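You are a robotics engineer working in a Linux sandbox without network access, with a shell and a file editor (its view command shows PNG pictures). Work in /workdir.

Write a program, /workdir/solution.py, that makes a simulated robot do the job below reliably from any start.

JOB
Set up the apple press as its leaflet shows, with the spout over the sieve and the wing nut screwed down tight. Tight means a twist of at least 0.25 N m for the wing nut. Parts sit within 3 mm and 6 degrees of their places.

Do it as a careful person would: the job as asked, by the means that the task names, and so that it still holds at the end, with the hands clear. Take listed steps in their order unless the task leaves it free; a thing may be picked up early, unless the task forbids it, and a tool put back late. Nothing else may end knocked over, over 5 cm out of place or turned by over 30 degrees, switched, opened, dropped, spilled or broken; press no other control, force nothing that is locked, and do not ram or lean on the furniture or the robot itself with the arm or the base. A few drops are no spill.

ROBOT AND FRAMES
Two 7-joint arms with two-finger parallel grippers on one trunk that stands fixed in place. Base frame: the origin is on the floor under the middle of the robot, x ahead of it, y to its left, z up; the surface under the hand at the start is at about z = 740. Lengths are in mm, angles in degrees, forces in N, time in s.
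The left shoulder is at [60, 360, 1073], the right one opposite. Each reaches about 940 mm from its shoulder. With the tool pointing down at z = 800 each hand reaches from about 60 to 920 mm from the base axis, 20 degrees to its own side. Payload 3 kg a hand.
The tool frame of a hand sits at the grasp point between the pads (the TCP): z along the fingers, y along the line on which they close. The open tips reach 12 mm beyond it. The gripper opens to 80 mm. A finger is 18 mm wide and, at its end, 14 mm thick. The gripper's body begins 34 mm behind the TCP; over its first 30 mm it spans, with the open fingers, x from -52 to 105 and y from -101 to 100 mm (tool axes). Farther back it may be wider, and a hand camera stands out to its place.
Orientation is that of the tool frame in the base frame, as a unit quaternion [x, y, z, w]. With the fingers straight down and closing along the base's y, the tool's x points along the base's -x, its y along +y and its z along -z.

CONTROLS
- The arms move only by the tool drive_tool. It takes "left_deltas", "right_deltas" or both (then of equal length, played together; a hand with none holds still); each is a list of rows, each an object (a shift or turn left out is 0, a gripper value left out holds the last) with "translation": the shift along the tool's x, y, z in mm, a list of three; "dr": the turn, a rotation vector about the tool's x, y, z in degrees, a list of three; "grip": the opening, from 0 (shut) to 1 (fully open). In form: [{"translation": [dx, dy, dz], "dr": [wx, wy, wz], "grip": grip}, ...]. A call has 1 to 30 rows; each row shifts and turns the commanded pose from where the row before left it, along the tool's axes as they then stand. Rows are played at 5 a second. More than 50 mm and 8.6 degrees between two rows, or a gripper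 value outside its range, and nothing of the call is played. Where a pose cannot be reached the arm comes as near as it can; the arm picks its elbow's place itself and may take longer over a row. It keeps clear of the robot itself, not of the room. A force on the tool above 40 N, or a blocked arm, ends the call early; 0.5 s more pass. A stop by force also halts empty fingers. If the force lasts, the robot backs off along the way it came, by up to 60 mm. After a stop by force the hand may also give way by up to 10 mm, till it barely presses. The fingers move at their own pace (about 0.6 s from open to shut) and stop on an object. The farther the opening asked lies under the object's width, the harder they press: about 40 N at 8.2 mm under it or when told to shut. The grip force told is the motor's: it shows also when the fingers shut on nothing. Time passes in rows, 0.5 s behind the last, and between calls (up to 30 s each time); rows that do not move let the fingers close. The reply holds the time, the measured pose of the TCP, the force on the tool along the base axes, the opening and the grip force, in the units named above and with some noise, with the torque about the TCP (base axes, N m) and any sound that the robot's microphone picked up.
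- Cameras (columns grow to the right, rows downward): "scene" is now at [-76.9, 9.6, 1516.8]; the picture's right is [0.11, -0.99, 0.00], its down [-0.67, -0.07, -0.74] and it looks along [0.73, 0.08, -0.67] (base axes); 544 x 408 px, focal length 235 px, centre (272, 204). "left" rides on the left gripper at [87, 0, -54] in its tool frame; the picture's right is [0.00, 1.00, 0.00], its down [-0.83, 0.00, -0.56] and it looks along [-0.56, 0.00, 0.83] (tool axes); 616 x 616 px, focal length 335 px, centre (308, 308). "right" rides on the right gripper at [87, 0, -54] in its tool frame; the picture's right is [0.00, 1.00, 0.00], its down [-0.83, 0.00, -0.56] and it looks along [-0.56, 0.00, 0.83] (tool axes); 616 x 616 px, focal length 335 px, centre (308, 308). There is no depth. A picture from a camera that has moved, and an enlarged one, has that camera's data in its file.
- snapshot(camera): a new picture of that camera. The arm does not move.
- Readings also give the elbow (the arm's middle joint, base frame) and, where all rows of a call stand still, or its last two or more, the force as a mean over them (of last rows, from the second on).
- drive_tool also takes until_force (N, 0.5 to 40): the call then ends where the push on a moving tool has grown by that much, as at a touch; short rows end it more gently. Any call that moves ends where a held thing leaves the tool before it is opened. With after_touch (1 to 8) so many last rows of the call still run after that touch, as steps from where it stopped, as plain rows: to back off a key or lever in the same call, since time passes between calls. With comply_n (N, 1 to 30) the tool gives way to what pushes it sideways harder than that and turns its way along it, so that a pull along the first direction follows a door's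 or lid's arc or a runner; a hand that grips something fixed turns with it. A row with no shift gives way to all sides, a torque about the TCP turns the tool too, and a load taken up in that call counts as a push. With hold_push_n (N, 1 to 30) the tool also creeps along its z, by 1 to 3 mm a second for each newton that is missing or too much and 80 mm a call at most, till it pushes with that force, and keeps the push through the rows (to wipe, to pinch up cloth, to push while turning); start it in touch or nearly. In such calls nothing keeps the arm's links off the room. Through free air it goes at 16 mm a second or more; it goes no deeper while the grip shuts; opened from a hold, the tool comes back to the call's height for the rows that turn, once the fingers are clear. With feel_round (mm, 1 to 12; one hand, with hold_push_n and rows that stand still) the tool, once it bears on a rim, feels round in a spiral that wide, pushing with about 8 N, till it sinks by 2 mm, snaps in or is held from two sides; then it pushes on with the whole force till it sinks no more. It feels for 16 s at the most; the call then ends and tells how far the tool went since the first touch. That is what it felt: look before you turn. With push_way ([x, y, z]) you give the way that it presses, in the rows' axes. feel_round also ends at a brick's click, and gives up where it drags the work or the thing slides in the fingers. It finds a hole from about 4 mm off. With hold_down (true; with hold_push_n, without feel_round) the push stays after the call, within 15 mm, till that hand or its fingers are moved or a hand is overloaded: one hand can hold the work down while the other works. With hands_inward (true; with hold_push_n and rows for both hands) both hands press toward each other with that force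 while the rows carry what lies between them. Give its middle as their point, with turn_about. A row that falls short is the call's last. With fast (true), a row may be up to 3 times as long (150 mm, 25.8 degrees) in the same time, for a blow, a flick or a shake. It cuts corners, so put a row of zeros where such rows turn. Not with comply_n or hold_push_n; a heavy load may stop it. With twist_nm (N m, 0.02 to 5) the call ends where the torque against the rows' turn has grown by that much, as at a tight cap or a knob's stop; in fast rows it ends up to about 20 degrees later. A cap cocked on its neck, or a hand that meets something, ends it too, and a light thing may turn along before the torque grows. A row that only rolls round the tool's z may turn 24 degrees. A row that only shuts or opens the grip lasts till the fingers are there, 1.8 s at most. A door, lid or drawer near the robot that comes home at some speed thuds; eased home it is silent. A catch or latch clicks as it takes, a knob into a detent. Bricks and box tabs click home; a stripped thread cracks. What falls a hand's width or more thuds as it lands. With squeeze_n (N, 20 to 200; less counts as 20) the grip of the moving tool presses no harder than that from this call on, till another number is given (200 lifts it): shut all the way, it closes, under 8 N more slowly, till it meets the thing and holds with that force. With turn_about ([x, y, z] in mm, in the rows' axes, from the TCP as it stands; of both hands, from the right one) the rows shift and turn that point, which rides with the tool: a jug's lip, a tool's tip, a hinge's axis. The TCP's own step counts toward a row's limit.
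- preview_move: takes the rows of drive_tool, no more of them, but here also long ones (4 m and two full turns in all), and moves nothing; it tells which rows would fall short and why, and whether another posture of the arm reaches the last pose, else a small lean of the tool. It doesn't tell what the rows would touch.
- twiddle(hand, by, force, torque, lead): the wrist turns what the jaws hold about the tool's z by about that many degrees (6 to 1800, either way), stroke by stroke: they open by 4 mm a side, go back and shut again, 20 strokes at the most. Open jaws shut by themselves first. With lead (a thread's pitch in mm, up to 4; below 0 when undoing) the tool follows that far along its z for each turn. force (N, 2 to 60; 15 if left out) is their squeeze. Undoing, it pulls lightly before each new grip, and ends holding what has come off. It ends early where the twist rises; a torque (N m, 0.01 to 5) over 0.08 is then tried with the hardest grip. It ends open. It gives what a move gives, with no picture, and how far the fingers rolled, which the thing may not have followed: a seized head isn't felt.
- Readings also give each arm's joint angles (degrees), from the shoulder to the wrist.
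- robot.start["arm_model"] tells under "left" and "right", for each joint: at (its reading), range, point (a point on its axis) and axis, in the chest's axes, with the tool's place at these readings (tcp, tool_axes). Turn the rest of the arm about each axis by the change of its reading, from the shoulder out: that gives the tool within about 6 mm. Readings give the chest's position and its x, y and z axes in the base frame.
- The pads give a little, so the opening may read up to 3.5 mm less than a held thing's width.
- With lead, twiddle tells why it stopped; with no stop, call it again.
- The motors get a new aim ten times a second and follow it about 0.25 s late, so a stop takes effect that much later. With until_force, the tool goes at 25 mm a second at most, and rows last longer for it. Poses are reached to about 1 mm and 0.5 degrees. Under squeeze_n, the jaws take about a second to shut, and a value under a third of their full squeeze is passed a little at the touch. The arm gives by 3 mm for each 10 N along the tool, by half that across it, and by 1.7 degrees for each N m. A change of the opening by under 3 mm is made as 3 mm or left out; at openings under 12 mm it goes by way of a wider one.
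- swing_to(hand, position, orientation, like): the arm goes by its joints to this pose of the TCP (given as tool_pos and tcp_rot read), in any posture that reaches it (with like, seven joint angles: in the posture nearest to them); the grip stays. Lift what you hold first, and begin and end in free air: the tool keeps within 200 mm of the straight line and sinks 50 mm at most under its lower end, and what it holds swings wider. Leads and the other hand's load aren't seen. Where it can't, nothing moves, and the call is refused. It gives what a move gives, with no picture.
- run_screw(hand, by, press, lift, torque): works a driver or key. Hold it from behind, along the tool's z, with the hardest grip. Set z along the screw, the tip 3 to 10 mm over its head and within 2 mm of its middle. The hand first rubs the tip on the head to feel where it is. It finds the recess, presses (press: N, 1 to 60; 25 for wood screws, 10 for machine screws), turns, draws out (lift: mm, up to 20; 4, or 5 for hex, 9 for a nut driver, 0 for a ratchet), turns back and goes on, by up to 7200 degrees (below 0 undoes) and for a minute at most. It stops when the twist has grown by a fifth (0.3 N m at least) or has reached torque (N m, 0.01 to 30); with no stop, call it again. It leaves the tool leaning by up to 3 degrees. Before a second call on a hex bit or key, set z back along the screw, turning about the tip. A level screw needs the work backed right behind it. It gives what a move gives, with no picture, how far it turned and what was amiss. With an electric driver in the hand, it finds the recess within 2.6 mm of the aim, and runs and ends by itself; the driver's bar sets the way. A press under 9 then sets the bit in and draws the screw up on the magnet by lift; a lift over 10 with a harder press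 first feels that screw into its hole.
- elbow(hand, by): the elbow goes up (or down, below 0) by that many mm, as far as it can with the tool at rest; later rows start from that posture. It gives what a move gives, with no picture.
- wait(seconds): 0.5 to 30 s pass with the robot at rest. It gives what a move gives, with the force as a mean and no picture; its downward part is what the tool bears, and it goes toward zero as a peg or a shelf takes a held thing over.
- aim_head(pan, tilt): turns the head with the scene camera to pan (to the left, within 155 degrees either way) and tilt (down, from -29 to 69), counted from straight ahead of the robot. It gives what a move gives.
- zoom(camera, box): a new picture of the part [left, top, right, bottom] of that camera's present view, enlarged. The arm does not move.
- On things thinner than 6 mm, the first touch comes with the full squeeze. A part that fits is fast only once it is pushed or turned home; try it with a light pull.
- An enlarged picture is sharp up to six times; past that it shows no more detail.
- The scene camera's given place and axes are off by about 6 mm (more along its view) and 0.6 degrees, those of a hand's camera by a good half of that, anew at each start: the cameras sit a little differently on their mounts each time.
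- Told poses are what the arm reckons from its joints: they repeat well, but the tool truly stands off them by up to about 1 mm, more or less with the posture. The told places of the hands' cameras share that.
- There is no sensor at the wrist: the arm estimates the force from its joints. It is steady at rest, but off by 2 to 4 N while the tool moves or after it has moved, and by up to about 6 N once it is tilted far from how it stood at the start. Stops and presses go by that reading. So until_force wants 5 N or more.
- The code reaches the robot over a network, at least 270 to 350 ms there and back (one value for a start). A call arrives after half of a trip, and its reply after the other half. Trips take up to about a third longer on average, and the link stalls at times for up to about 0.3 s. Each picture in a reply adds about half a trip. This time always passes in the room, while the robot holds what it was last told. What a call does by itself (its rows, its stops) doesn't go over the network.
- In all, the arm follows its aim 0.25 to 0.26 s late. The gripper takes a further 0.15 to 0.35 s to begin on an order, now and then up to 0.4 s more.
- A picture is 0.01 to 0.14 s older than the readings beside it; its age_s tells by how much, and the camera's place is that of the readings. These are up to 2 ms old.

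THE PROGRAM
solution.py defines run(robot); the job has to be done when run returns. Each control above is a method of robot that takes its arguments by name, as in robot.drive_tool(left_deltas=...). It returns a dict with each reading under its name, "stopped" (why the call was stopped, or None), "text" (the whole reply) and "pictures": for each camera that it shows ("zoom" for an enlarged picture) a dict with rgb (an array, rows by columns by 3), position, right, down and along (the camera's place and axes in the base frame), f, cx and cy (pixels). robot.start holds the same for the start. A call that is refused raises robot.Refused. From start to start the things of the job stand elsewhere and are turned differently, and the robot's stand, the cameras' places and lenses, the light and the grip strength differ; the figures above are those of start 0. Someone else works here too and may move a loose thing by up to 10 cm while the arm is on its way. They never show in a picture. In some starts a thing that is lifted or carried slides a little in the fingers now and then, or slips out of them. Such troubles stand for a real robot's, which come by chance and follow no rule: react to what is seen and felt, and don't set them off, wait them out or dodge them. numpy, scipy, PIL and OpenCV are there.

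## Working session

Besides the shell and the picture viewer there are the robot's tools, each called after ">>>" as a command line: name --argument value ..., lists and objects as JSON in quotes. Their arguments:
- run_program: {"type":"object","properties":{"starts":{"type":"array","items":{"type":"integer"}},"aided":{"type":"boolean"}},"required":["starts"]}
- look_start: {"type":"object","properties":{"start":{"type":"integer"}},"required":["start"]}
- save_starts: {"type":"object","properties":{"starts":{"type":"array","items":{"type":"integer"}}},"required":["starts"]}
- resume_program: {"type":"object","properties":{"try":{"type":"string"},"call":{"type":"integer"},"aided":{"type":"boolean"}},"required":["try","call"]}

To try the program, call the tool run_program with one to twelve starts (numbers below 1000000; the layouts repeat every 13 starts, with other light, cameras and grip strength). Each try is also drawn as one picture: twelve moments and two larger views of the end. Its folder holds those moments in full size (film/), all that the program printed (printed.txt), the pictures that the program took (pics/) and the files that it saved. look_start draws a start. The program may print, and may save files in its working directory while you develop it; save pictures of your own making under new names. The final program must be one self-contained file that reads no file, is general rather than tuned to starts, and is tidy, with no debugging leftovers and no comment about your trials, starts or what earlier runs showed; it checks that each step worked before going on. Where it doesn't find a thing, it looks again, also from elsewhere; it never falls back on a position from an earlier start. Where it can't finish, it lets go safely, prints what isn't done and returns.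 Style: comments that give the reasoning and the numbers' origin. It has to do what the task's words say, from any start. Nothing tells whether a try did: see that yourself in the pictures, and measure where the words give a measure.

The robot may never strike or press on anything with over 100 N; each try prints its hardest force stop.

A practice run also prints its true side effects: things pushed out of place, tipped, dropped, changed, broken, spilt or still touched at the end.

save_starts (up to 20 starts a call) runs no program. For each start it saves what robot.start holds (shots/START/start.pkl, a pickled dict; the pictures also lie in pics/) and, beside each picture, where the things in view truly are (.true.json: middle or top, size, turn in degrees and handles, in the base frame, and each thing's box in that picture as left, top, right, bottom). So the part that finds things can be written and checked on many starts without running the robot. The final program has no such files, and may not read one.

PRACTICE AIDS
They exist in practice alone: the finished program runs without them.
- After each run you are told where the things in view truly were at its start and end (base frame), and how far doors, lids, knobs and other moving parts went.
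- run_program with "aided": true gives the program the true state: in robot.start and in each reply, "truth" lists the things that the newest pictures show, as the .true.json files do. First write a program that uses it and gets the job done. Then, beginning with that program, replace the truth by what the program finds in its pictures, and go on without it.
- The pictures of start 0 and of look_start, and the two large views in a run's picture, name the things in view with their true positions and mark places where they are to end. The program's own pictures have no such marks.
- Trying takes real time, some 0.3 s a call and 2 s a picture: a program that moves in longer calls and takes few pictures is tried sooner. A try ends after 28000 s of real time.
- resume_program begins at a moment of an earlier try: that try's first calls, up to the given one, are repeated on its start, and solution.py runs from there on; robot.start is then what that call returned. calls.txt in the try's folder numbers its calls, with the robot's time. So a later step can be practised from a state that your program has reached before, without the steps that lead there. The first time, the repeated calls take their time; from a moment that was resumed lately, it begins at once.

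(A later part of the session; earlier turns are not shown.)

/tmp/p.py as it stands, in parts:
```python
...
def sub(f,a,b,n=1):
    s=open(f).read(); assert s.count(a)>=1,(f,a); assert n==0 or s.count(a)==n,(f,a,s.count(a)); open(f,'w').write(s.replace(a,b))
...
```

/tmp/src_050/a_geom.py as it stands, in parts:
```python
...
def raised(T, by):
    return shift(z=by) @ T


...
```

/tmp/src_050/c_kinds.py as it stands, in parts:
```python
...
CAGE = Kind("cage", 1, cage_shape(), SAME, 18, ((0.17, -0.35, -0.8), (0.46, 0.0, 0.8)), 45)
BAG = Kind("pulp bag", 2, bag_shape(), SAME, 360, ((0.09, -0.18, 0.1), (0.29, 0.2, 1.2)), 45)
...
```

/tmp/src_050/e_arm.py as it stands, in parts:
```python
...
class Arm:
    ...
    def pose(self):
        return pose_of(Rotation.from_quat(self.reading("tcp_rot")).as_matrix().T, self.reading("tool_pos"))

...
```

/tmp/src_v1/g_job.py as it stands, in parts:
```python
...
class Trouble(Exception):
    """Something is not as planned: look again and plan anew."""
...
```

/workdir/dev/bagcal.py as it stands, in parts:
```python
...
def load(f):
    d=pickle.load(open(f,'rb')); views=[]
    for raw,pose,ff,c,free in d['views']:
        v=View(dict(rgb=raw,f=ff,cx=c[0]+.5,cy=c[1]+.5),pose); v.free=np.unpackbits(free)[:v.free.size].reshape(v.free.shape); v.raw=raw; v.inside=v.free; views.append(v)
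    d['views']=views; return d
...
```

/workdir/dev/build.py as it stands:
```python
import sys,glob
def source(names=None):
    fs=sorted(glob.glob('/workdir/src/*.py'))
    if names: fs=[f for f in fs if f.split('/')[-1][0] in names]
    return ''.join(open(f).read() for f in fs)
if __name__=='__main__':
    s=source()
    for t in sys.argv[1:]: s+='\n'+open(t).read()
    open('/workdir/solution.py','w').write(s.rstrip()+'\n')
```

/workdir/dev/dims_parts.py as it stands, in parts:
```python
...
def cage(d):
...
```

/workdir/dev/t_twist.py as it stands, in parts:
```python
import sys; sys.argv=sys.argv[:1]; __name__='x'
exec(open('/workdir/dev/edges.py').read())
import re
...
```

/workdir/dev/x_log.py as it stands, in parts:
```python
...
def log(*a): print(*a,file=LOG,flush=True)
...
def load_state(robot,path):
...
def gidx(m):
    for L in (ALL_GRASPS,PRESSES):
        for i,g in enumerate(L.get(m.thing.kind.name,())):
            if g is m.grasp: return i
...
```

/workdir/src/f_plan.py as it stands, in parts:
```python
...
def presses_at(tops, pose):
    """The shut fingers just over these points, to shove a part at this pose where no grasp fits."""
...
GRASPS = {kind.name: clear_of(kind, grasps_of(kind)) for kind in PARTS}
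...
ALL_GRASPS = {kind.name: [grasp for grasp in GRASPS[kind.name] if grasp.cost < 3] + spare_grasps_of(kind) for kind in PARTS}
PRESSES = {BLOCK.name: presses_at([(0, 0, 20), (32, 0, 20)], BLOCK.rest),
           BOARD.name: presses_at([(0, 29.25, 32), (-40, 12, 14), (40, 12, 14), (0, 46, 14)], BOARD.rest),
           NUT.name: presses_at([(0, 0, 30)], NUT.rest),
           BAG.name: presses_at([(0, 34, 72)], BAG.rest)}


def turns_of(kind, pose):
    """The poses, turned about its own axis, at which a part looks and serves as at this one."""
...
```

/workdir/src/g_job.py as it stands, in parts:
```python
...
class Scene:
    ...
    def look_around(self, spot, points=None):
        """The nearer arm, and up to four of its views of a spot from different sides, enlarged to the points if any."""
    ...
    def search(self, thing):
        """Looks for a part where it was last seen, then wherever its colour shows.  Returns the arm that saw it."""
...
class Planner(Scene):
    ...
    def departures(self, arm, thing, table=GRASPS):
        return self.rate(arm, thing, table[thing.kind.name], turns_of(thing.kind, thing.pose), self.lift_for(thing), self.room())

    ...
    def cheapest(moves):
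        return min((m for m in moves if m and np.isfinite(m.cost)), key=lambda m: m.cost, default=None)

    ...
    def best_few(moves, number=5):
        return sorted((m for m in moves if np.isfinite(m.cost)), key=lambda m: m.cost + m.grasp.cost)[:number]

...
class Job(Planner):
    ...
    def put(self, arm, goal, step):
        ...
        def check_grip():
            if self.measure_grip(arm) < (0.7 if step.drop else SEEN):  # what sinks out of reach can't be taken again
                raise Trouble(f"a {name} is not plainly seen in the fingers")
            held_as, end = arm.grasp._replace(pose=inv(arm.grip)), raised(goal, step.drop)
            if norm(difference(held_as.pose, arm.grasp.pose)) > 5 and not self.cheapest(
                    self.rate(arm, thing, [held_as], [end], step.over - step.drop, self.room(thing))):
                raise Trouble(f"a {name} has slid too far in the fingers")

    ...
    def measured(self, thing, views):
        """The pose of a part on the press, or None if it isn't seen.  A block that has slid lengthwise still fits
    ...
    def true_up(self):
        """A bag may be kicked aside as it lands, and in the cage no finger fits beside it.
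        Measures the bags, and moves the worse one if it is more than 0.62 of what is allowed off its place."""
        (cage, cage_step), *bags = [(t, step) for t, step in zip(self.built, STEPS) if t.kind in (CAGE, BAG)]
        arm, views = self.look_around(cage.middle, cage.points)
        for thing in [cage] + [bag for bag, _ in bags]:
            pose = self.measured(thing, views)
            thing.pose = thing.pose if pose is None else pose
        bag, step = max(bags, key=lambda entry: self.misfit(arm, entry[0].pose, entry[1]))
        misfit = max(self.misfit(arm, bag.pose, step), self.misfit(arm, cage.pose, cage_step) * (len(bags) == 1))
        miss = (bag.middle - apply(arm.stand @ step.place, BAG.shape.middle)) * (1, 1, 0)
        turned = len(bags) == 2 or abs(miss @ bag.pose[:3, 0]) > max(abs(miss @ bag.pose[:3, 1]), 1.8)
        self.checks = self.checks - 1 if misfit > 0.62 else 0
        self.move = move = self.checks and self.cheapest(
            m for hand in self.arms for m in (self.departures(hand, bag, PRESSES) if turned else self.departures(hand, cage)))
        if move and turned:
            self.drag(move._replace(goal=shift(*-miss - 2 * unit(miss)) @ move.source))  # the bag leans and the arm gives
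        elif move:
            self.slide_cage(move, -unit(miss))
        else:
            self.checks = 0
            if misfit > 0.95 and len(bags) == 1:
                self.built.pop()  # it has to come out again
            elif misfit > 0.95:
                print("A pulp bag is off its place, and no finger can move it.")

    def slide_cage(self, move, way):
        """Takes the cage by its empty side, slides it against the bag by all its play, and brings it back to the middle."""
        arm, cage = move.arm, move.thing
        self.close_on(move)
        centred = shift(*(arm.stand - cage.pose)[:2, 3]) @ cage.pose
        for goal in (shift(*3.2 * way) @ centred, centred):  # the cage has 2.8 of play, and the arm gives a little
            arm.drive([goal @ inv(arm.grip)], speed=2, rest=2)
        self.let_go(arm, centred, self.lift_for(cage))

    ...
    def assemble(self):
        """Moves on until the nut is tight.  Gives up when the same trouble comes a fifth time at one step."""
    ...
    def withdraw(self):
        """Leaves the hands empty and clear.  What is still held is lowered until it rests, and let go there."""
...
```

```bash
cd /workdir && cut -c1-230 runs/053_start62/log.txt; echo; grep -n -A45 "STATE 302" runs/050_start62/log.txt | cut -c1-230
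```

```text
STATE 302
 303 t=801 drive l n=30  p=[429.3, 489.5, 1111.4] F=[1.0, -1.6, 0.3] M=[0.16, -0.01, -0.08] o=21.6 g=0.2 q7=9.0 q=[-142.3, 45.2, 133.4]  
     err [-0.7 -0.5  1.4  0.1  0.2  0.1]
 304 t=807 swing l n=0 {'hand': 'left', 'position': [429.3, 489.5, 1111.4], 'orientation': [-0.001, 1.0, 0.001, -0.002], 'like': [-20.57348221280115, -29.258616438937942, 1.1652159771143695, 141.69364039618435, 0.4117547739613174,
== take pulp bag left g7 cost=2.8 from [617.56 223.75 740.01] yaw -177 to [606.29  54.95 848.48] yaw -86 cpu=4
 305 t=813 drive l n=14  p=[648.7, 200.0, 902.8] F=[0.8, -0.5, -0.4] M=[-0.1, -0.03, -0.05] o=57.6 g=0.0 q7=19.8 q=[1.3, 54.7, 16.9]  
     err [ 0.7  0.4  0.1 -0.1  0.   0.1]
 306 snapshot left 
     fit bag share=0.97 d=[-0.03  0.3   0.01 -0.   -0.    0.12] at=[618.28 224.06 740.02] yaw=-176.9 tilt=0.0
 307 t=818 drive l n=3 {'until_force': 7.0} p=[648.3, 200.0, 817.5] F=[2.1, -2.3, 0.0] M=[0.03, 0.05, -0.18] o=57.6 g=0.1 q7=18.4 q=[2.2, 61.8, 15.5]  
     err [-0.4  0.   0.8 -0.1  0.   0. ]
 308 t=819 drive l n=1 {'until_force': 7.0} p=[649.3, 200.1, 812.1] F=[0.9, 0.3, -0.5] M=[-0.07, -0.04, -0.16] o=57.6 g=0.1 q7=18.3 q=[2.3, 62.7, 15.4]  
     err [ 0.6  0.1 -0.6 -0.1  0.   0. ]
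 309 t=821 drive l n=1  p=[649.4, 199.9, 812.2] F=[1.6, 0.4, -0.7] M=[-0.06, 0.04, -0.14] o=48.0 g=39.2 q7=18.3 q=[2.4, 62.7, 15.4]  
 310 snapshot left 
     fit bag share=0.96 d=[-0.11 -0.1  -0.2   0.02 -0.02 -0.21] at=[618.21 224.04 740.15] yaw=-176.8 tilt=0.2
 311 t=824 drive l n=1 {'until_force': 14.0} p=[649.0, 199.5, 842.2] F=[1.1, -1.3, -3.9] M=[0.0, -0.1, -0.2] o=48.0 g=38.7 q7=18.7 q=[2.0, 59.4, 15.7]  
     err [-0.4 -0.4  0.   0.  -0.   0. ]
== put [606.29  54.95 823.48] -85.9
 312 t=830 drive l n=25  p=[636.0, 87.2, 1107.4] F=[2.2, -1.1, -2.8] M=[0.19, -0.04, -0.21] o=45.1 g=37.9 q7=82.9 q=[1.1, 7.9, 16.3]  
     err [ 1.3  0.6 -0.3 -0.1  0.4  0.2]
 313 snapshot left 
     fit bag share=0.36 d=[-0.06 -0.   -0.03  0.   -0.04 -0.  ] at=[ 612.22   55.67 1035.41] yaw=-85.8 tilt=0.5
     fit bag share=0.68 d=[-0.14 -0.43  0.15  0.11  0.35 -0.07] at=[ 611.72   68.29 1026.16] yaw=-85.7 tilt=8.6
     fit bag share=0.96 d=[-0.05  0.14  1.   -0.04  0.41 -0.27] at=[ 609.69   75.53 1033.9 ] yaw=-91.6 tilt=16.8
     fit bag share=0.96 d=[-3.16  2.27  5.48  2.53  1.98  1.99] at=[ 612.34   74.5  1032.01] yaw=-91.6 tilt=15.6
 314 t=838 drive l n=7 {'until_force': 7.0} p=[627.5, 90.0, 978.6] F=[1.6, -2.1, -2.0] M=[0.28, -0.24, -0.25] o=45.1 g=38.4 q7=53.2 q=[-4.0, 17.9, 20.7]  
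     err [ 0.6  0.6 -0.1 -0.  -0.3 -0.3]
 315 snapshot left 
     fit bag share=0.94 d=[-0.56 -0.02 -0.37 -0.   -0.49  0.  ] at=[607.2   56.09 909.22] yaw=-86.3 tilt=0.5
 316 t=840 drive l n=2  p=[626.8, 90.0, 979.1] F=[2.3, -1.6, -1.9] M=[0.15, -0.16, -0.28] o=45.1 g=38.3 q7=52.8 q=[-4.0, 17.7, 20.8]  
     err [-0.1  0.6  0.4  0.2 -0.3  0.1]
 317 t=844 drive l n=2 {'until_force': 7.0} p=[627.1, 88.5, 917.2] F=[1.1, -1.3, -1.1] M=[0.3, -0.18, 0.06] o=44.4 g=35.0 q7=45.9 q=[-3.5, 25.3, 20.6]  
     err [ 0.2 -0.9 -0.5 -0.   0.1  0.2]
 318 t=845 drive l n=2  p=[626.5, 88.4, 917.6] F=[-0.6, -1.3, 1.1] M=[0.09, -0.32, 0.12] o=58.3 g=0.1 q7=45.9 q=[-3.5, 25.2, 20.6]  
 319 t=854 drive l n=6 {'until_force': 7.0} p=[627.9, 88.7, 1104.6] F=[1.5, -1.6, 1.9] M=[0.26, -0.2, -0.24] o=58.3 g=0.1 q7=69.1 q=[-4.4, 6.0, 19.8]  
     err [ 1.4  0.3  0.   0.  -0.   0. ]
 320 snapshot left 
     fit bag share=0.39 d=[-0.62  0.91 -0.02 -0.06  0.08 -3.06] at=[605.68  55.86 823.46] yaw=-88.9 tilt=0.1
     fit bag share=0.90 d=[ 0.13 -0.08  0.   -0.   -0.   -0.22] at=[610.56  55.36 823.49] yaw=-88.8 tilt=0.0
     fit bag share=0.89 d=[ 0.3  -0.12  0.34 -0.13 -0.24  0.01] at=[610.86  55.24 823.82] yaw=-88.8 tilt=0.3
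     fit bag share=0.89 d=[ 0.11  0.03  0.28 -0.01 -0.09 -0.01] at=[610.97  55.27 824.1 ] yaw=-88.8 tilt=0.4
     fit bag share=0.75 d=[-0.03  0.04  0.27  0.    0.03 -0.03] at=[610.82  55.28 824.09] yaw=-100.5 tilt=0.2
     fit bag share=0.84 d=[ 0.23 -0.05  0.16 -0.03 -0.16  0.07] at=[611.09  55.2  823.98] yaw=-77.0 tilt=0.4
   verdict pulp bag True [1.3 4.5 0.8] -2.9 0.4
== done one
== end cpu 6

551:STATE 302
552- 303 t=802 drive l n=30  p=[430.2, 490.8, 1112.3] F=[1.9, -2.3, -1.1] M=[0.25, 0.07, -0.03] o=21.6 g=0.1 q7=8.8 q=[-142.0, 45.1, 133.2]  
553-     err [ 0.2  0.8  2.3  0.1  0.2 -0.1]
554- 304 t=807 swing l n=0 {'hand': 'left', 'position': [430.2, 490.8, 1112.3], 'orientation': [0.001, 1.0, 0.001, -0.002], 'like': [-20.709846528565983, -29.046543503281125, 1.1655127876171427, 141.39327897546818, 0.4067399739014
555-== take pulp bag left g7 cost=2.8 from [617.56 223.75 740.01] yaw -177 to [606.29  54.95 848.48] yaw -86 cpu=77
556- 305 t=814 drive l n=14  p=[649.6, 200.1, 904.5] F=[1.1, -1.5, -0.6] M=[0.05, -0.05, -0.11] o=57.6 g=0.1 q7=19.4 q=[1.2, 54.7, 16.9]  
557-     err [ 1.6  0.5  1.8 -0.5 -0.1 -0. ]
558- 306 snapshot left 
559-     fit bag share=0.97 d=[ 0.19 -0.09  0.01 -0.    0.    0.07] at=[618.5  223.67 740.02] yaw=-176.9 tilt=0.0
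560- 307 t=819 drive l n=3 {'until_force': 7.0} p=[648.0, 200.1, 817.0] F=[1.0, -0.1, -1.1] M=[-0.04, 0.05, -0.16] o=57.6 g=0.1 q7=18.3 q=[2.3, 61.7, 15.4]  
561-     err [-1.   0.5  0.3 -0.   0.  -0.1]
562- 308 t=820 drive l n=1 {'until_force': 7.0} p=[649.2, 199.0, 813.4] F=[2.0, -2.2, -1.1] M=[0.23, 0.13, -0.15] o=57.6 g=0.0 q7=18.7 q=[2.3, 62.3, 15.4]  
563-     err [ 0.2 -0.6  0.7  0.  -0.1  0.5]
564- 309 t=822 drive l n=1  p=[649.5, 199.1, 812.7] F=[1.3, 0.0, 0.4] M=[-0.03, -0.06, 0.07] o=45.1 g=38.6 q7=18.8 q=[2.3, 62.3, 15.3]  
565- 310 snapshot left 
566-     fit bag share=0.50 d=[ 0.37 -0.56  0.14  0.39 -0.07 -1.08] at=[618.27 223.06 740.28] yaw=-176.1 tilt=0.5
567-     fit bag share=0.55 d=[-2.59 -0.71  0.04  0.49 -1.78 -0.4 ] at=[619.4  222.98 732.96] yaw=-176.5 tilt=1.7
568- 311 t=825 drive l n=1 {'until_force': 14.0} p=[649.5, 199.4, 842.9] F=[3.4, -1.0, -4.0] M=[0.02, 0.13, -0.27] o=45.1 g=38.7 q7=19.1 q=[2.1, 59.5, 15.6]  
569-     err [ 0.   0.3  0.2 -0.   0.1 -0.1]
570-== put [606.29  54.95 823.48] -85.9
571- 312 t=831 drive l n=25  p=[635.0, 85.8, 1108.5] F=[1.3, -1.1, -3.9] M=[0.15, -0.11, -0.1] o=44.4 g=36.6 q7=82.8 q=[1.3, 7.8, 16.3]  
572-     err [ 0.4 -0.9  0.3  0.2  0.3 -0.1]
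573- 313 snapshot left 
574-     fit bag share=0.42 d=[-0.05  0.05 -0.07 -0.02  0.01  0.02] at=[ 611.32   54.51 1035.89] yaw=-86.1 tilt=0.3
575-     fit bag share=0.69 d=[ 3.36  0.88  0.8  -0.27  2.85  0.15] at=[ 609.97   63.15 1031.82] yaw=-86.3 tilt=6.4
576- 314 t=838 drive l n=5 {'until_force': 7.0} p=[630.6, 85.6, 982.9] F=[3.6, -1.3, -0.8] M=[0.29, -0.05, -0.31] o=44.4 g=37.0 q7=62.2 q=[-2.3, 17.6, 20.9]  
577-     err [ 0.3 -0.2 -0.7  0.1 -0.4  0.2]
578- 315 snapshot left 
579-     fit bag share=0.75 d=[-0.58  0.04 -0.34 -0.01 -0.37  0.01] at=[606.65  55.42 908.47] yaw=-85.9 tilt=0.4
580-     fit bag share=0.78 d=[2.03 0.18 0.14 0.01 1.22 0.  ] at=[606.37  57.3  908.77] yaw=-85.8 tilt=1.8
581- 316 t=840 drive l n=2  p=[630.1, 86.5, 984.0] F=[2.3, -1.3, -2.0] M=[0.14, -0.12, -0.27] o=44.4 g=36.3 q7=62.4 q=[-2.5, 17.7, 20.8]  
582-     err [-0.3  0.8  0.3  0.1  0.3 -0.3]
583- 317 t=842 drive l n=2 {'until_force': 7.0} p=[630.8, 86.2, 955.3] F=[2.5, -2.2, -2.7] M=[0.3, -0.06, -0.32] o=44.4 g=36.1 q7=59.3 q=[-2.3, 20.8, 20.9] STOP stopped in row 2 (left hand): the force on the tool changed by as muc
584- 318 t=845 drive l n=1 {'until_force': 7.0} p=[630.1, 84.7, 923.8] F=[1.7, -1.8, -0.7] M=[0.22, -0.25, 0.02] o=44.4 g=36.7 q7=54.9 q=[-2.0, 24.2, 21.3]  
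585-     err [-0.3 -1.   1.1  0.  -0.4  0.3]
586- 319 t=846 drive l n=2  p=[630.2, 84.7, 923.9] F=[1.3, -1.7, 0.6] M=[0.27, -0.24, -0.08] o=58.3 g=0.1 q7=54.9 q=[-2.0, 24.4, 21.2]  
587- 320 t=856 drive l n=6 {'until_force': 7.0} p=[630.6, 84.4, 1110.2] F=[1.6, -2.6, -0.1] M=[0.18, -0.14, -0.26] o=58.3 g=0.1 q7=75.8 q=[-2.7, 7.1, 19.5]  
588-     err [ 0.4 -0.3 -0.7  0.   0.1 -0.1]
589- 321 snapshot left 
590-     fit bag share=0.86 d=[ 0.48 -0.    0.    0.    0.   -0.27] at=[606.77  53.87 823.48] yaw=-94.5 tilt=0.0
591-     fit bag share=0.81 d=[-0.18 -0.76  0.01  0.33  0.5   3.14] at=[606.11  54.19 823.5 ] yaw=-82.7 tilt=0.6
592-     fit bag share=0.87 d=[-0.31  0.2   0.03  0.17  0.25 -0.  ] at=[606.47  54.07 823.51] yaw=-94.5 tilt=0.3
593-   verdict pulp bag True [ 5.  -0.  -0.1] -8.7 0.3
594-STATE 321
595-== take half-moon board right g39 cost=0.6 from [ 802.07 -352.44  740.  ] yaw 101 to [606.38  54.93 895.18] yaw 94 cpu=79
596- 322 t=862 drive l n=17  p=[428.2, 489.5, 1109.0] F=[1.7, -1.3, 1.1] M=[0.1, 0.0, 0.0] o=58.3 g=0.1 q7=-17.6 q=[-15.7, -29.6, -3.2]  
```

```bash
cd /workdir && cat dev/t_bagstat.py && OMP_NUM_THREADS=1 python3 dev/t_bagstat.py 2>&1 | tail -80
```

```text
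from common import *
import re
rows=[]
for run in sorted(glob.glob('/workdir/runs/0[345]*')):
    try: L=open(run+'/log.txt').read().split('\n')
    except: continue
    n=0; cur=None
    def truth(n):
        try: return [t for t in pickle.load(open(f'{run}/fits/{n:04d}_truth.pkl','rb')) if 'bag' in t['name']]
        except: return []
    for l in L:
        m=re.match(r' *(\d+) ',l)
        if m: n=int(m[1])
        if l.startswith('== take') or l.startswith('== recover'):
            cur=None
            m=re.match(r'== take pulp bag (\w+) g(\d+) cost=(\S+)',l)
            if m: cur=dict(run=run[14:],g=int(m[2]),f=[]); rows.append(cur)
        if cur is not None and l.startswith('     fit bag'):
            at=np.array(re.search(r'at=\[(.*?)\]',l)[1].split(),float); yaw=float(re.search(r'yaw=(\S+)',l)[1]); sh=float(re.search(r'share=(\S+)',l)[1])
            T=truth(n)
            if T:
                t=min(T,key=lambda t:norm(np.array(t['centre'])-apply(flat_pose(*at,yaw),(0,27,36))))
                if cur['f'] and cur['f'][-1][0]==n: cur['f'].pop()
                cur['f'].append((n,sh,round(wrap(yaw-t['yaw'])),t.get('tilt')))
        if cur is not None and 'verdict pulp' in l and 'v' not in cur: cur['v']=l.split('bag')[1]
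rows=[r for r in rows if 'v' in r and r['run']>'037']
for r in rows:
    g=ALL_GRASPS[BAG.name][r['g']]
    odd=any(abs(f[2])>1 or f[1]<.8 or (f[3] or 0)>2 for f in r['f']) or 'v' in r and abs(float(r['v'].split()[-2]))>2
    r['key']=(round(g.pose[0,3]),round(float(np.degrees(np.arcsin(g.pose[2,0])))))
    if odd: print(r['run'],r['g'],r['key'],r['f'][:6],r.get('v'))
print(Counter(r['key'] for r in rows if r['run']>'040'))
037_start40 20 (-24, 25) [(272, 0.97, 0, 0), (276, 0.97, 0, 0), (280, 0.83, 2, 3), (282, 0.83, 2, 2), (287, 0.92, 0, 0)]  True [ 2.1 -0.4  0.5] -2.8 0.1
040_start36 56 (28, 15) [(444, 0.85, 0, 0), (448, 0.97, 0, 0), (452, 0.96, 0, 0), (454, 0.95, 0, 0), (459, 0.84, 0, 0)]  True [-1.9 -1.   0.1] 3.4 0.1
050_start60 42 (24, 25) [(219, 0.97, 0, 0), (223, 0.97, 0, 0), (227, 0.66, -3, 4), (229, 0.78, -3, 2), (234, 0.87, 0, 0)]  True [ 0.8 -0.6 -0.3] 1.6 0.5
050_start62 7 (-29, 45) [(306, 0.97, 0, 0), (310, 0.55, 8, 2), (313, 0.69, 10, 10), (315, 0.78, 10, 6), (321, 0.87, 0, 0)]  True [ 5.  -0.  -0.1] -8.7 0.3
050_start64 4 (-28, 15) [(156, 0.97, 0, 0), (160, 0.97, 0, 0), (163, 0.75, 3, 1), (165, 0.79, 3, 1), (170, 0.97, 0, 0)]  True [ 1.8 -1.6  0.3] -2.8 0.2
053_start62 7 (-29, 45) [(306, 0.97, 0, 0), (310, 0.96, 0, 0), (313, 0.96, -1, 17), (315, 0.94, 0, 3), (320, 0.84, 11, 0)]  True [1.3 4.5 0.8] -2.9 0.4
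Counter({(-24, 25): 12, (24, 25): 7, (-29, -40): 5, (-28, 15): 4, (28, 15): 3, (-29, 45): 3, (-28, 25): 1})
```

```bash
cd /workdir && cat > dev/t_bagstat2.py <<'E'
from common import *
import re
rows=[]
for run in sorted(glob.glob('/workdir/runs/0[3456]*')):
    try: L=open(run+'/log.txt').read().split('\n')
    except: continue
    n=0; cur=None; k=0
    def truth(n):
        try: return [t for t in pickle.load(open(f'{run}/fits/{n:04d}_truth.pkl','rb')) if 'bag' in t['name']]
        except: return []
    for l in L:
        m=re.match(r' *(\d+) ',l)
        if m: n=int(m[1])
        if l.startswith('== take') or l.startswith('== recover'):
            cur=None
            m=re.match(r'== take pulp bag (\w+) g(\d+) cost=(\S+)',l)
            if m: cur=dict(run=run[14:],g=int(m[2]),o=[],stops=0,tilt=[]); rows.append(cur)
        if cur is not None and 'v' not in cur:
            m=re.search(r' o=(\S+) g=(\S+)',l)
            if m and float(m[2])>10: cur['o'].append(float(m[1])); cur['stops']+='STOP' in l
            if 'snapshot' in l and cur['o']:
                T=truth(n)
                if T: cur['tilt'].append(max(T,key=lambda t:t['centre'][2]).get('tilt'))
        if cur is not None and 'verdict pulp' in l and 'v' not in cur: cur['v']=l.split('bag')[1]; k+=1; cur['k']=k
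rows=[r for r in rows if 'v' in r and r['run']>'036']
for r in rows:
    g=ALL_GRASPS[BAG.name][r['g']]
    key=(round(g.pose[0,3]),round(float(np.degrees(np.arcsin(g.pose[2,0])))))
    print(r['run'],r['k'],key,r['o'][0],r['o'][-1],r['stops'],r['tilt'],r['v'])
E
cd dev && OMP_NUM_THREADS=1 python3 t_bagstat2.py
```

```text
036_start28 1 (-24, 25) 48.8 48.3 0 [0, 4, 1, 0]  True [ 1.1 -0.2 -0.2] -2.2 0.8
036_start28 2 (-29, -40) 48.8 48.8 0 [0, 0, 0, 0]  True [3.8 1.8 0.3] 0.2 0.7
036_start30 1 (-24, 25) 48.5 48.5 0 [0, 0, 0, 0]  True [-0.9  0.5 -0.2] 0.2 0.5
036_start30 2 (28, 15) 47.9 47.5 0 [0, 0, 0, 0]  True [-0.5  0.1 -0.2] -0.0 0.2
036_start32 1 (-24, 25) 48.7 48.7 0 [0, 0, 0, 0]  True [0.  0.5 0.2] -0.2 0.1
036_start32 2 (-29, -40) 48.2 48.2 0 [0, 0, 0, 0]  True [ 0.6 -0.5  0.2] -0.2 0.4
036_start35 1 (-24, 25) 48.7 48.7 0 [0, 0, 0, 0]  True [-2.2 -0.2  0.2] 2.6 0.4
036_start35 2 (24, 25) 48.7 48.7 0 [0, 0, 1, 0]  True [0.9 0.3 0.1] 0.1 0.1
037_start36 1 (29, -40) 48.3 48.3 0 [0, 1, 1, 0]  True [0.9 2.9 0.1] -1.7 0.5
037_start37 1 (29, -40) 48.6 48.6 0 [0, 0, 0, 0]  True [-0.5  1.6 -0.2] 0.7 0.9
037_start38 1 (29, -40) 48.5 48.5 0 [0, 1, 0, 0]  True [ 0.6  0.  -0.2] 0.2 0.7
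037_start40 1 (-24, 25) 48.8 48.1 0 [0, 3, 2, 0]  True [ 2.1 -0.4  0.5] -2.8 0.1
037_start40 2 (28, 15) 48.1 48.1 0 [0, 0, 0, 0]  True [-0.2 -0.2  0.4] 0.1 0.3
040_start36 1 (28, 15) 47.3 47.1 0 [0, 0, 0, 0]  True [-1.9 -1.   0.1] 3.4 0.1
043_start36 1 (24, 25) 48.5 48.5 0 [0, 0, 0, 0]  True [-1.1  1.6  0.1] 0.7 0.3
046_start39 1 (-28, 15) 47.7 47.7 0 [0, 0, 0, 0]  True [ 0.1 -0.5  0.3] 0.2 0.1
046_start39 2 (-29, -40) 48.3 48.3 0 [0, 0, 0, 0]  True [-0.6 -0.6 -0.1] -0.5 0.4
046_start42 1 (24, 25) 48.8 48.8 0 [0, 0, 0, 0]  True [ 0.2  1.1 -0.1] 0.2 0.6
046_start42 2 (-24, 25) 48.8 48.8 0 [0, 0, 0, 0]  True [-0.5  1.2  0. ] -0.1 0.4
046_start49 1 (-28, 25) 48.0 48.0 0 [0, 1, 0, 0]  True [ 0.2 -0.7  0.4] -0.5 0.0
046_start49 2 (-29, 45) 48.2 48.0 0 [0, 0, 1, 0]  True [-1.8 -0.4  0.4] 0.3 0.3
046_start51 1 (-29, -40) 48.5 48.5 0 [0, 1, 0, 0]  True [1.9 0.6 0.3] 1.5 0.3
046_start51 2 (-28, 15) 47.3 47.3 0 [0, 0, 0, 0]  True [ 0.2 -0.2  0. ] 0.0 0.3
046_start58 1 (-24, 25) 48.8 48.6 0 [0, 0, 0, 0]  True [1.  0.  0.2] 0.1 0.2
046_start58 2 (-29, -40) 48.2 48.2 0 [0, 1, 0, 0]  True [-0.3  0.   0. ] -0.5 0.5
046_start59 1 (-24, 25) 48.9 48.9 0 [0, 1, 0, 0]  True [ 0.5  1.9 -0. ] -0.3 0.6
046_start59 2 (24, 25) 48.6 48.6 0 [0, 0, 1, 0]  True [-0.2  2.2  0.1] -0.3 0.3
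050_start60 1 (-24, 25) 48.6 48.6 0 [0, 0, 1, 0]  True [ 0.8 -0.  -0.1] -0.3 0.5
050_start60 2 (24, 25) 48.6 48.3 0 [0, 4, 2, 0]  True [ 0.8 -0.6 -0.3] 1.6 0.5
050_start61 1 (-24, 25) 48.6 48.6 0 [0, 0, 0, 0]  True [-0.2 -0.   0.1] -0.1 0.5
050_start61 2 (24, 25) 48.6 48.6 0 [0, 0, 0, 0]  True [-0.5 -0.2  0.2] 0.1 0.2
050_start62 1 (-24, 25) 48.5 48.5 0 [0, 0, 0, 0]  True [-2.4  0.3 -0.1] 0.3 0.9
050_start62 2 (-29, 45) 45.1 44.4 1 [0, 10, 6, 0]  True [ 5.  -0.  -0.1] -8.7 0.3
050_start63 1 (-24, 25) 48.7 48.5 0 [0, 0, 0, 0]  True [-0.1  0.2 -0. ] 0.0 0.5
050_start63 2 (-24, 25) 48.7 48.7 0 [0, 0, 0, 0]  True [-0.1  0.5 -0. ] 0.1 0.2
050_start64 1 (28, 15) 47.3 47.2 0 [0, 0, 0, 0]  True [ 0.  -0.3  0.3] 0.4 0.1
050_start64 2 (-28, 15) 47.7 46.3 0 [0, 1, 1, 0]  True [ 1.8 -1.6  0.3] -2.8 0.2
050_start65 1 (-28, 15) 48.0 48.0 0 [0, 0, 0, 0]  True [-0.2  1.4  0.2] -1.0 0.4
050_start65 2 (-29, -40) 48.6 48.6 0 [0, 0, 0, 0]  True [2.  1.2 0.2] 0.5 0.5
050_start66 1 (-24, 25) 48.6 48.6 0 [0, 0, 0, 0]  True [0.2 0.1 0.3] -0.8 0.2
050_start66 2 (24, 25) 48.6 48.6 0 [0, 1, 0, 0]  True [-0.4  0.   0.1] 0.4 0.2
050_start67 1 (-24, 25) 49.0 49.0 0 [0, 0, 0, 0]  True [0.2 0.4 0.2] -0.2 0.3
050_start67 2 (-29, -40) 48.3 48.3 0 [0, 0, 1, 0]  True [-0.6  0.   0. ] -0.1 0.5
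050_start68 1 (24, 25) 48.7 48.7 0 [0, 0, 0, 0]  True [-0.2  1.5 -0. ] -0.3 0.4
050_start68 2 (-24, 25) 48.7 48.7 0 [0, 0, 0, 0]  True [0.8 0.7 0.1] 0.1 0.3
050_start69 1 (-24, 25) 48.7 48.7 0 [0, 0, 0, 0]  True [0.6 0.9 0.3] -0.0 0.3
050_start69 2 (28, 15) 47.7 47.7 0 [0, 0, 1, 0]  True [-0.4  0.5  0.2] 0.5 0.3
053_start62 1 (-29, 45) 48.0 44.4 0 [0, 17, 3, 0]  True [1.3 4.5 0.8] -2.9 0.4
```

```bash
cd /workdir && tail -5 runs/053_start62/calls.txt; grep -l "slide_cage\|true_up" runs/*/log.txt | head -30; grep -h "trued" runs/05[0-2]*/log.txt | cut -c1-250 | head -20; cat dev/p.py
```

```text
316 840.3 s drive_tool
317 843.7 s drive_tool
318 845.4 s drive_tool
319 854.0 s drive_tool
320 854.3 s snapshot
runs/036_start28/log.txt
runs/036_start30/log.txt
runs/036_start32/log.txt
runs/036_start35/log.txt
runs/037_start36/log.txt
runs/037_start37/log.txt
runs/037_start38/log.txt
runs/037_start40/log.txt
runs/046_start39/log.txt
runs/046_start42/log.txt
runs/046_start49/log.txt
runs/046_start51/log.txt
runs/046_start58/log.txt
runs/046_start59/log.txt
runs/050_start60/log.txt
runs/050_start61/log.txt
runs/050_start62/log.txt
runs/050_start63/log.txt
runs/050_start64/log.txt
runs/050_start65/log.txt
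runs/050_start66/log.txt
runs/050_start67/log.txt
runs/050_start68/log.txt
runs/050_start69/log.txt
runs/052_start62/log.txt
!! trued {'pulp bag15': '[-1.1  1.7  0.3] -5.3 0.88', 'pulp bag96': '[ 5.6 -0.3  0.2] -8.6 1.88', 'cage5': '[ 0.2 -2.2  0.2] 0.9 0.74'} checks 3
!! trued {'pulp bag15': '[-1.   1.7  0.3] -5.0 0.83', 'pulp bag96': '[ 4.1 -0.4  0.3] -8.5 1.41', 'cage5': '[ 0.3 -1.9  0.1] 1.2 0.64'} checks 2
!! trued {'pulp bag15': '[-0.7  1.6  0.8] -4.7 0.78', 'pulp bag96': '[2.9 0.1 0.6] -8.1 1.35', 'cage5': '[ 0.4 -1.5  0.5] 1.5 0.53'} checks 1
!! trued {'pulp bag15': '[-0.4  1.6  0.5] -4.6 0.76', 'pulp bag96': '[1.6 0.1 0.4] -7.3 1.21', 'cage5': '[ 0.2 -0.5  0.3] 1.9 0.22'} checks 0
import re
def sub(f,a,b,n=1):
    s=open(f).read(); assert s.count(a)>=1,(f,a); assert n==0 or s.count(a)==n,(f,a,s.count(a)); open(f,'w').write(s.replace(a,b))
def between(f,a,b,new):
    s=open(f).read(); i=s.index(a); j=s.index(b,i) if b else len(s); open(f,'w').write(s[:i]+new+s[j:])
```

```bash
cd /workdir/src && cat > /tmp/e.py <<'E'
import sys; sys.path.insert(0,'/workdir/dev')
from p import *
sub('f_plan.py','''           BAG.name: presses_at([(0, 34, 72)], BAG.rest)}
''','''           BAG.name: presses_at([(0, 34, 72)], BAG.rest)}
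# To slide a full cage, its wall is taken above the bags.
RIM_HOLDS = {CAGE.name: GRASPS[CAGE.name] + [grasp._replace(pose=raised(grasp.pose, 11), cost=3.0) for grasp in GRASPS[CAGE.name]]}
''')
sub('g_job.py','''        turned = len(bags) == 2 or abs(''','''        turned = abs(''')
sub('g_job.py','''        self.move = move = self.checks and self.cheapest(
            m for hand in self.arms for m in (self.departures(hand, bag, PRESSES) if turned else self.departures(hand, cage)))
''','''        moves = (m for hand in self.arms for m in self.departures(hand, *((bag, PRESSES) if turned else (cage, RIM_HOLDS))))
        self.move = move = self.checks and self.cheapest(self.best_few(moves, 1))
''')
sub('g_job.py','''        """Takes the cage by its empty side, slides it''','''        """Takes the cage by its wall, slides it''')
sub('g_job.py','''                raise Trouble(f"a {name} is not plainly seen in the fingers")
''','''                raise Trouble(f"a {name} is not plainly seen in the fingers")
            if step.drop and arm.opening < arm.grasp.width - 2 and sum(self.mishaps.values()) < 2:  # worth a new grasp
                raise Trouble(f"a {name} is wedged askew between the fingers, and would spring aside")
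''')
E
python3 /tmp/e.py && cd /workdir && sed -i 's/^    for L in (ALL_GRASPS,PRESSES):/    for L in (ALL_GRASPS,PRESSES,RIM_HOLDS):/' dev/x_log.py && bash dev/mk.sh x_t 050_start62 321
```

```text
(no output)
```

>>> resume_program --try "053_start62" --call 320 --aided true

```text
start 62: the program ran to its end; ended at 895 s after 16 calls; force stops 0; side effects: none; picture: runs/054_start62/film.png
truly, at the start (base frame, mm): press stand middle [577.0, 53.0, 873.0], turned -86.0 degrees; juice beaker middle [505.0, 498.0, 765.0], turned 88.0 degrees; juice sieve middle [542.0, 291.0, 753.0], turned -93.0 degrees; drip pan middle [785.0, 258.0, 751.0], turned -94.0 degrees; slatted cage middle [791.0, -158.0, 780.0], turned 42.0 degrees; apple pulp bag middle [619.0, 197.0, 776.0], turned -177.0 degrees; half-moon board middle [671.0, -472.0, 756.0], turned -176.0 degrees; apple pulp bag middle [754.0, 433.0, 776.0], turned 110.0 degrees; half-moon board middle [775.0, -357.0, 756.0], turned 101.0 degrees; pressing block middle [493.0, -146.0, 750.0], turned -85.0 degrees; pressing block middle [454.0, -254.0, 750.0], turned -81.0 degrees; pressing block middle [587.0, -174.0, 750.0], turned 134.0 degrees; pressing block middle [609.0, -285.0, 750.0], turned 115.0 degrees; pressure plate middle [511.0, -379.0, 750.0], turned 161.0 degrees; wing nut middle [583.0, 457.0, 755.0], turned 90.0 degrees; press leaflet middle [1007.0, -11.0, 873.0], turned -91.0 degrees
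truly, at the end (base frame, mm): press stand middle [577.0, 53.0, 873.0], turned -86.0 degrees; juice beaker middle [504.0, 48.0, 783.0], turned -43.0 degrees; juice sieve middle [503.0, 49.0, 803.0], turned -68.0 degrees; drip pan middle [595.0, 55.0, 831.0], turned -86.0 degrees; slatted cage middle [610.0, 55.0, 865.0], turned 41.0 degrees; apple pulp bag middle [636.0, 52.0, 930.0], turned -86.0 degrees; half-moon board middle [671.0, -472.0, 756.0], turned -176.0 degrees; apple pulp bag middle [580.0, 53.0, 860.0], turned 96.0 degrees; half-moon board middle [775.0, -357.0, 756.0], turned 101.0 degrees; pressing block middle [493.0, -146.0, 750.0], turned -85.0 degrees; pressing block middle [454.0, -254.0, 750.0], turned -81.0 degrees; pressing block middle [587.0, -174.0, 750.0], turned 134.0 degrees; pressing block middle [609.0, -285.0, 750.0], turned 115.0 degrees; pressure plate middle [511.0, -379.0, 750.0], turned 161.0 degrees; wing nut middle [583.0, 457.0, 755.0], turned 90.0 degrees
```

```bash
cd /workdir && grep -v "err \[" runs/054_start62/log.txt | cut -c1-250
```

```text
STATE 321
== true_up
 322 t=860 drive l n=29  p=[613.6, 148.5, 1123.5] F=[1.4, -1.9, -0.4] M=[0.15, 0.01, 0.14] o=58.1 g=0.2 q7=-66.5 q=[-5.6, 8.3, 30.2]  
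 323 t=861 wait r n=0 {'seconds': 0.5} p=[429.7, -489.9, 1109.6] F=[1.8, -0.4, 0.0] M=[0.2, 0.25, -0.03] o=21.6 g=0.1 q7=-20.5 q=[-21.7, -29.3, 2.0]  
 324 zoom left [218, 223, 393, 398]
 325 t=865 drive l n=12  p=[524.6, 100.8, 1124.2] F=[2.4, -0.9, -0.1] M=[0.06, 0.13, -0.15] o=58.1 g=0.2 q7=-0.5 q=[-1.3, -0.9, 30.2]  
 326 t=866 wait r n=0 {'seconds': 0.5} p=[429.7, -490.0, 1109.7] F=[2.4, 0.3, -0.4] M=[0.04, 0.24, 0.01] o=21.6 g=0.1 q7=-20.5 q=[-21.7, -29.3, 2.0]  
 327 zoom left [219, 223, 393, 397]
 328 t=870 drive l n=12  p=[530.4, 0.5, 1124.3] F=[1.3, -1.3, 0.7] M=[0.1, 0.04, -0.07] o=58.1 g=0.0 q7=72.4 q=[5.9, 8.0, 31.5]  
 329 t=872 wait r n=0 {'seconds': 0.5} p=[429.7, -490.0, 1109.7] F=[2.4, 0.1, -0.2] M=[0.09, 0.23, -0.03] o=21.6 g=0.0 q7=-20.5 q=[-21.7, -29.3, 2.0]  
 330 zoom left [219, 223, 394, 398]
 331 t=879 drive l n=30  p=[565.6, 68.0, 1136.1] F=[2.3, -2.1, 0.5] M=[0.24, 0.05, 0.1] o=58.1 g=0.1 q7=-145.3 q=[-7.4, -10.8, 37.9]  
 332 t=881 drive l n=5  p=[569.6, 75.0, 1138.1] F=[1.5, -1.0, -0.7] M=[-0.05, -0.06, -0.01] o=58.1 g=0.0 q7=-186.3 q=[5.0, -10.8, 24.1]  
 333 t=882 wait r n=0 {'seconds': 0.5} p=[429.7, -489.9, 1109.7] F=[0.8, 0.7, -1.2] M=[-0.15, 0.04, -0.07] o=21.6 g=0.1 q7=-20.4 q=[-21.7, -29.3, 2.0]  
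 334 zoom left [222, 224, 389, 391]
!! trued {'pulp bag36': '[-0.6 -0.8  1.2] 1.7 0.53', 'pulp bag20': '[0. 0. 0.] 0.0 0.00', 'cage26': '[ 3.2 -0.2  2.5] 0.8 1.36'} checks 0
[([595.0, 55.0, 831.0], -86.0, 0), ([610.0, 55.0, 865.0], 41.0, 2), ([636.0, 52.0, 930.0], -86.0, 19), ([580.0, 53.0, 860.0], 96.0, 2)]
 335 t=891 drive l n=30  p=[430.1, 490.4, 1110.6] F=[2.1, -1.9, -0.9] M=[0.18, 0.07, -0.04] o=58.1 g=0.1 q7=-33.6 q=[-52.3, -33.4, 28.6]  
 336 t=893 swing l n=0 {'hand': 'left', 'position': [430.1, 490.4, 1110.6], 'orientation': [-0.001, 1.0, 0.0, -0.001], 'like': [-20.684771986053864, -29.07465721543688, 1.1338987601205992, 141.68327040248607, 0.5504778069619393, 67.49519502566172, -1
 337 t=895 drive r n=4  p=[429.7, -489.9, 1109.6] F=[2.1, -0.6, -1.6] M=[0.04, 0.2, -0.05] o=21.6 g=0.1 q7=-20.4 q=[-21.7, -29.3, 1.9]  
== end cpu 3
```

```bash
cd /workdir/src && cat > /tmp/e.py <<'E'
import sys; sys.path.insert(0,'/workdir/dev')
from p import *
sub('g_job.py','''        arm, views = self.look_around(cage.middle, cage.points)
        for thing in [cage] + [bag for bag, _ in bags]:
            pose = self.measured(thing, views)
            thing.pose = thing.pose if pose is None else pose
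''','''        self.checks -= 1
        arm, views = self.look_around(cage.middle, cage.points)
        for thing in [cage] + [bag for bag, _ in bags]:
            pose = self.measured(thing, views)
            if pose is None:
                raise Trouble(f"a {thing.kind.name} is not seen in its place")
            thing.pose = pose
''')
sub('g_job.py','''        self.checks = self.checks - 1 if misfit > 0.62 else 0
''','''        self.checks *= misfit > 0.62
''')
E
python3 /tmp/e.py && cd /workdir && cat > dev/x_t.py <<'E'
RESUME=None
def run(robot):
    try:
        job=load_state(robot,RESUME); job.move=None; job.checks=4
        class Done(Exception): pass
        adv=Job.advance
        def advance(s):
            log([(t['centre'],t['yaw'],t.get('tilt')) for t in TRUTH[0] or [] if 'bag' in t['name'] or 'cage' in t['name'] or 'pan' in t['name']])
            if not s.checks and len(s.built)>=6: raise Done()
            adv(s)
        Job.advance=advance
        try: job.assemble()
        except Done: pass
        job.withdraw()
    except Exception:
        log(traceback.format_exc()); print(traceback.format_exc()[-300:])
    log('== end cpu',round(time.process_time()))
E
bash dev/mk.sh x_t 050_start62 321; grep -n "verdict pulp\|STATE" runs/046_start59/log.txt | grep -A1 verdict
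```

```text
278:   verdict pulp bag True [ 0.5  1.9 -0. ] -0.3 0.6
279:STATE 141
--
377:   verdict pulp bag True [-0.2  2.2  0.1] -0.3 0.3
378:STATE 198
```

>>> resume_program --try "053_start62" --call 320 --aided true

```text
start 62: the program ran to its end; ended at 1564 s after 249 calls; force stops 0; side effects: none; picture: runs/055_start62/film.png
truly, at the start (base frame, mm): press stand middle [577.0, 53.0, 873.0], turned -86.0 degrees; juice beaker middle [505.0, 498.0, 765.0], turned 88.0 degrees; juice sieve middle [542.0, 291.0, 753.0], turned -93.0 degrees; drip pan middle [785.0, 258.0, 751.0], turned -94.0 degrees; slatted cage middle [791.0, -158.0, 780.0], turned 42.0 degrees; apple pulp bag middle [619.0, 197.0, 776.0], turned -177.0 degrees; half-moon board middle [671.0, -472.0, 756.0], turned -176.0 degrees; apple pulp bag middle [754.0, 433.0, 776.0], turned 110.0 degrees; half-moon board middle [775.0, -357.0, 756.0], turned 101.0 degrees; pressing block middle [493.0, -146.0, 750.0], turned -85.0 degrees; pressing block middle [454.0, -254.0, 750.0], turned -81.0 degrees; pressing block middle [587.0, -174.0, 750.0], turned 134.0 degrees; pressing block middle [609.0, -285.0, 750.0], turned 115.0 degrees; pressure plate middle [511.0, -379.0, 750.0], turned 161.0 degrees; wing nut middle [583.0, 457.0, 755.0], turned 90.0 degrees; press leaflet middle [1007.0, -11.0, 873.0], turned -91.0 degrees
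truly, at the end (base frame, mm): press stand middle [577.0, 53.0, 873.0], turned -86.0 degrees; juice beaker middle [504.0, 48.0, 783.0], turned -43.0 degrees; juice sieve middle [503.0, 49.0, 803.0], turned -68.0 degrees; drip pan middle [595.0, 55.0, 831.0], turned -86.0 degrees; slatted cage middle [607.0, 54.0, 863.0], turned -122.0 degrees; apple pulp bag middle [635.0, 57.0, 859.0], turned -87.0 degrees; half-moon board middle [671.0, -472.0, 756.0], turned -176.0 degrees; apple pulp bag middle [581.0, 52.0, 859.0], turned 94.0 degrees; half-moon board middle [775.0, -357.0, 756.0], turned 101.0 degrees; pressing block middle [493.0, -146.0, 750.0], turned -85.0 degrees; pressing block middle [454.0, -254.0, 750.0], turned -81.0 degrees; pressing block middle [587.0, -174.0, 750.0], turned 134.0 degrees; pressing block middle [609.0, -285.0, 750.0], turned 115.0 degrees; pressure plate middle [511.0, -379.0, 750.0], turned 161.0 degrees; wing nut middle [583.0, 457.0, 755.0], turned 90.0 degrees
Looking again: a pulp bag is not seen in its place.
Looking again: no hand can get at a cage.
```

```bash
cd /workdir && grep "^==\|^!!\|TROUB\|STOP\|verdict\|^\[" runs/055_start62/log.txt | cut -c1-250
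```

```text
[]
== true_up
TROUBLE true_up a pulp bag is not seen in its place
!! trued {} checks 3
== recover
== inspect
   verdict sieve True [-1.1  1.4  1.8] 0.0 0.7
   verdict drip pan True [ 0.6 -0.5 -0.1] -0.3 0.5
!! verdict cage False [ 3.2 -0.1  2.5] 0.8 2.1
== search cage
!! fallen cage 0 (array([553.98,  36.62, 914.81]), 20) 0.16 9s
!! fallen cage 45.0 (array([543.07,  35.31, 890.45]), 72) 0.24 9s
!! find_at cage (array([609.52,  55.14, 866.17]), 2)
!! confirm cage (array([609.68,  55.11, 866.02]), 2, array([-0.03,  0.01,  1.  ])) truth ([610.0, 55.0, 865.0], 2)
!! verdict cage False [ 3.4 -0.1  2.5] 0.8 2.0
!! clutter 9231 0
[([595.0, 55.0, 831.0], -86.0, 0), ([610.0, 55.0, 865.0], 41.0, 2), ([636.0, 52.0, 930.0], -86.0, 19), ([580.0, 53.0, 860.0], 96.0, 2)]
TROUBLE advance no hand can get at a cage
== recover
!! not there pulp bag [632.7   56.85 859.48]
== search pulp bag
!! fallen pulp bag 0 (array([635.12,  51.49, 931.16]), 19) 0.91 4s
!! find_at pulp bag (array([635.12,  51.49, 931.16]), 19)
!! confirm pulp bag (array([635.15,  51.43, 930.92]), 19, array([0.27, 0.18, 0.94])) truth ([636.0, 52.0, 930.0], 19)
== inspect
   verdict sieve True [-1.   1.3  1.4] -0.0 0.9
   verdict drip pan True [ 0.5 -0.4 -0.6] -0.3 0.2
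!! clutter 9180 0
[([595.0, 55.0, 831.0], -86.0, 0), ([610.0, 55.0, 865.0], 41.0, 2), ([636.0, 52.0, 930.0], -86.0, 19), ([580.0, 53.0, 860.0], 96.0, 2)]
== take pulp bag right g3 cost=0.7 from [616.88  39.11 892.04] yaw -86 to [ 681.07 -230.76  740.  ] yaw -120 cpu=49
== lay_down
 456 t=1229 drive r n=2 {'until_force': 7.0} p=[716.7, -219.3, 810.7] F=[1.4, 1.4, -3.0] M=[0.06, 0.08, 0.07] o=47.5 g=38.3 q7=-33.4 q=[-8.9, 44.6, 23.6] STOP stopped in row 2 (right hand): the force on the tool changed by as muc 
[([595.0, 55.0, 831.0], -86.0, 0), ([609.0, 56.0, 863.0], 41.0, 0), ([705.0, -243.0, 776.0], -121.0, 0), ([579.0, 53.0, 859.0], 96.0, 0)]
== take cage right g0 cost=1.0 from [608.43  55.79 826.05] yaw 23 to [ 536. -572.  740.] yaw 90 cpu=51
== lay_down
[([595.0, 55.0, 831.0], -86.0, 0), ([539.0, -571.0, 780.0], 109.0, 0), ([705.0, -243.0, 776.0], -121.0, 0), ([580.0, 53.0, 859.0], 95.0, 0)]
== take pulp bag left g45 cost=1.2 from [606.17  54.79 823.89] yaw 96 to [669.24 269.07 740.  ] yaw 30 cpu=55
== lay_down
 484 t=1328 drive l n=1 {'until_force': 7.0} p=[680.8, 305.7, 818.7] F=[3.0, -1.6, -2.4] M=[0.16, 0.01, -0.35] o=44.2 g=38.8 q7=-158.4 q=[2.2, 55.1, -4.7] STOP stopped in row 1 (left hand): the force on the tool changed by as much 
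[([595.0, 55.0, 831.0], -86.0, 0), ([539.0, -571.0, 780.0], 109.0, 0), ([705.0, -243.0, 776.0], -121.0, 0), ([657.0, 291.0, 776.0], 44.0, 0)]
== take cage right g0 cost=1.5 from [ 538.64 -571.04  739.99] yaw 73 to [606.38  54.93 823.28] yaw -158 cpu=57
== put [606.38  54.93 823.28] -157.9
 503 t=1380 drive r n=1 {'until_force': 7.0} p=[550.9, 36.3, 900.7] F=[0.8, 0.5, -0.3] M=[-0.03, 0.09, 0.08] o=8.6 g=39.0 q7=-38.4 q=[30.9, 40.3, 23.2] STOP stopped in row 1 (right hand): the force on the tool changed by as muc 
   verdict cage True [-0.3 -0.8  0.5] -0.1 0.0
[([595.0, 55.0, 831.0], -86.0, 0), ([607.0, 55.0, 863.0], -122.0, 0), ([705.0, -243.0, 776.0], -121.0, 0), ([657.0, 291.0, 776.0], 44.0, 0)]
== take pulp bag left g20 cost=0.9 from [674.29 270.84 740.01] yaw 44 to [606.29  54.95 848.48] yaw 94 cpu=60
== put [606.29  54.95 823.48] 94.1
   verdict pulp bag True [-0.8 -1.4  0.6] 0.2 0.7
[([595.0, 55.0, 831.0], -86.0, 0), ([607.0, 55.0, 863.0], -122.0, 0), ([705.0, -243.0, 776.0], -121.0, 0), ([581.0, 52.0, 859.0], 94.0, 0)]
== true_up
!! trued {'pulp bag22': '[-0.7 -0.9  0.7] 0.0 0.44', 'cage15': '[-0.4 -0.4  0.4] -0.2 0.23'} checks 0
[([595.0, 55.0, 831.0], -86.0, 0), ([607.0, 55.0, 863.0], -122.0, 0), ([705.0, -243.0, 776.0], -121.0, 0), ([581.0, 52.0, 859.0], 94.0, 0)]
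== take pulp bag right g45 cost=1.3 from [ 681.63 -229.04  740.01] yaw -121 to [606.38  54.93 848.28] yaw -86 cpu=62
== put [606.38  54.93 823.28] -85.9
   verdict pulp bag True [-1.2  1.1 -0.1] -0.3 0.9
[([595.0, 55.0, 831.0], -86.0, 0), ([607.0, 54.0, 863.0], -122.0, 0), ([635.0, 57.0, 859.0], -87.0, 0), ([581.0, 52.0, 859.0], 94.0, 0)]
== true_up
!! trued {'pulp bag22': '[-0.6 -0.9  0.5] 0.3 0.40', 'pulp bag5': '[-0.4  0.4  0.4] -0.7 0.22', 'cage15': '[-0.4 -0.9  0.4] -0.1 0.34'} checks 0
[([595.0, 55.0, 831.0], -86.0, 0), ([607.0, 54.0, 863.0], -122.0, 0), ([635.0, 57.0, 859.0], -87.0, 0), ([581.0, 52.0, 859.0], 94.0, 0)]
== end cpu 64
```

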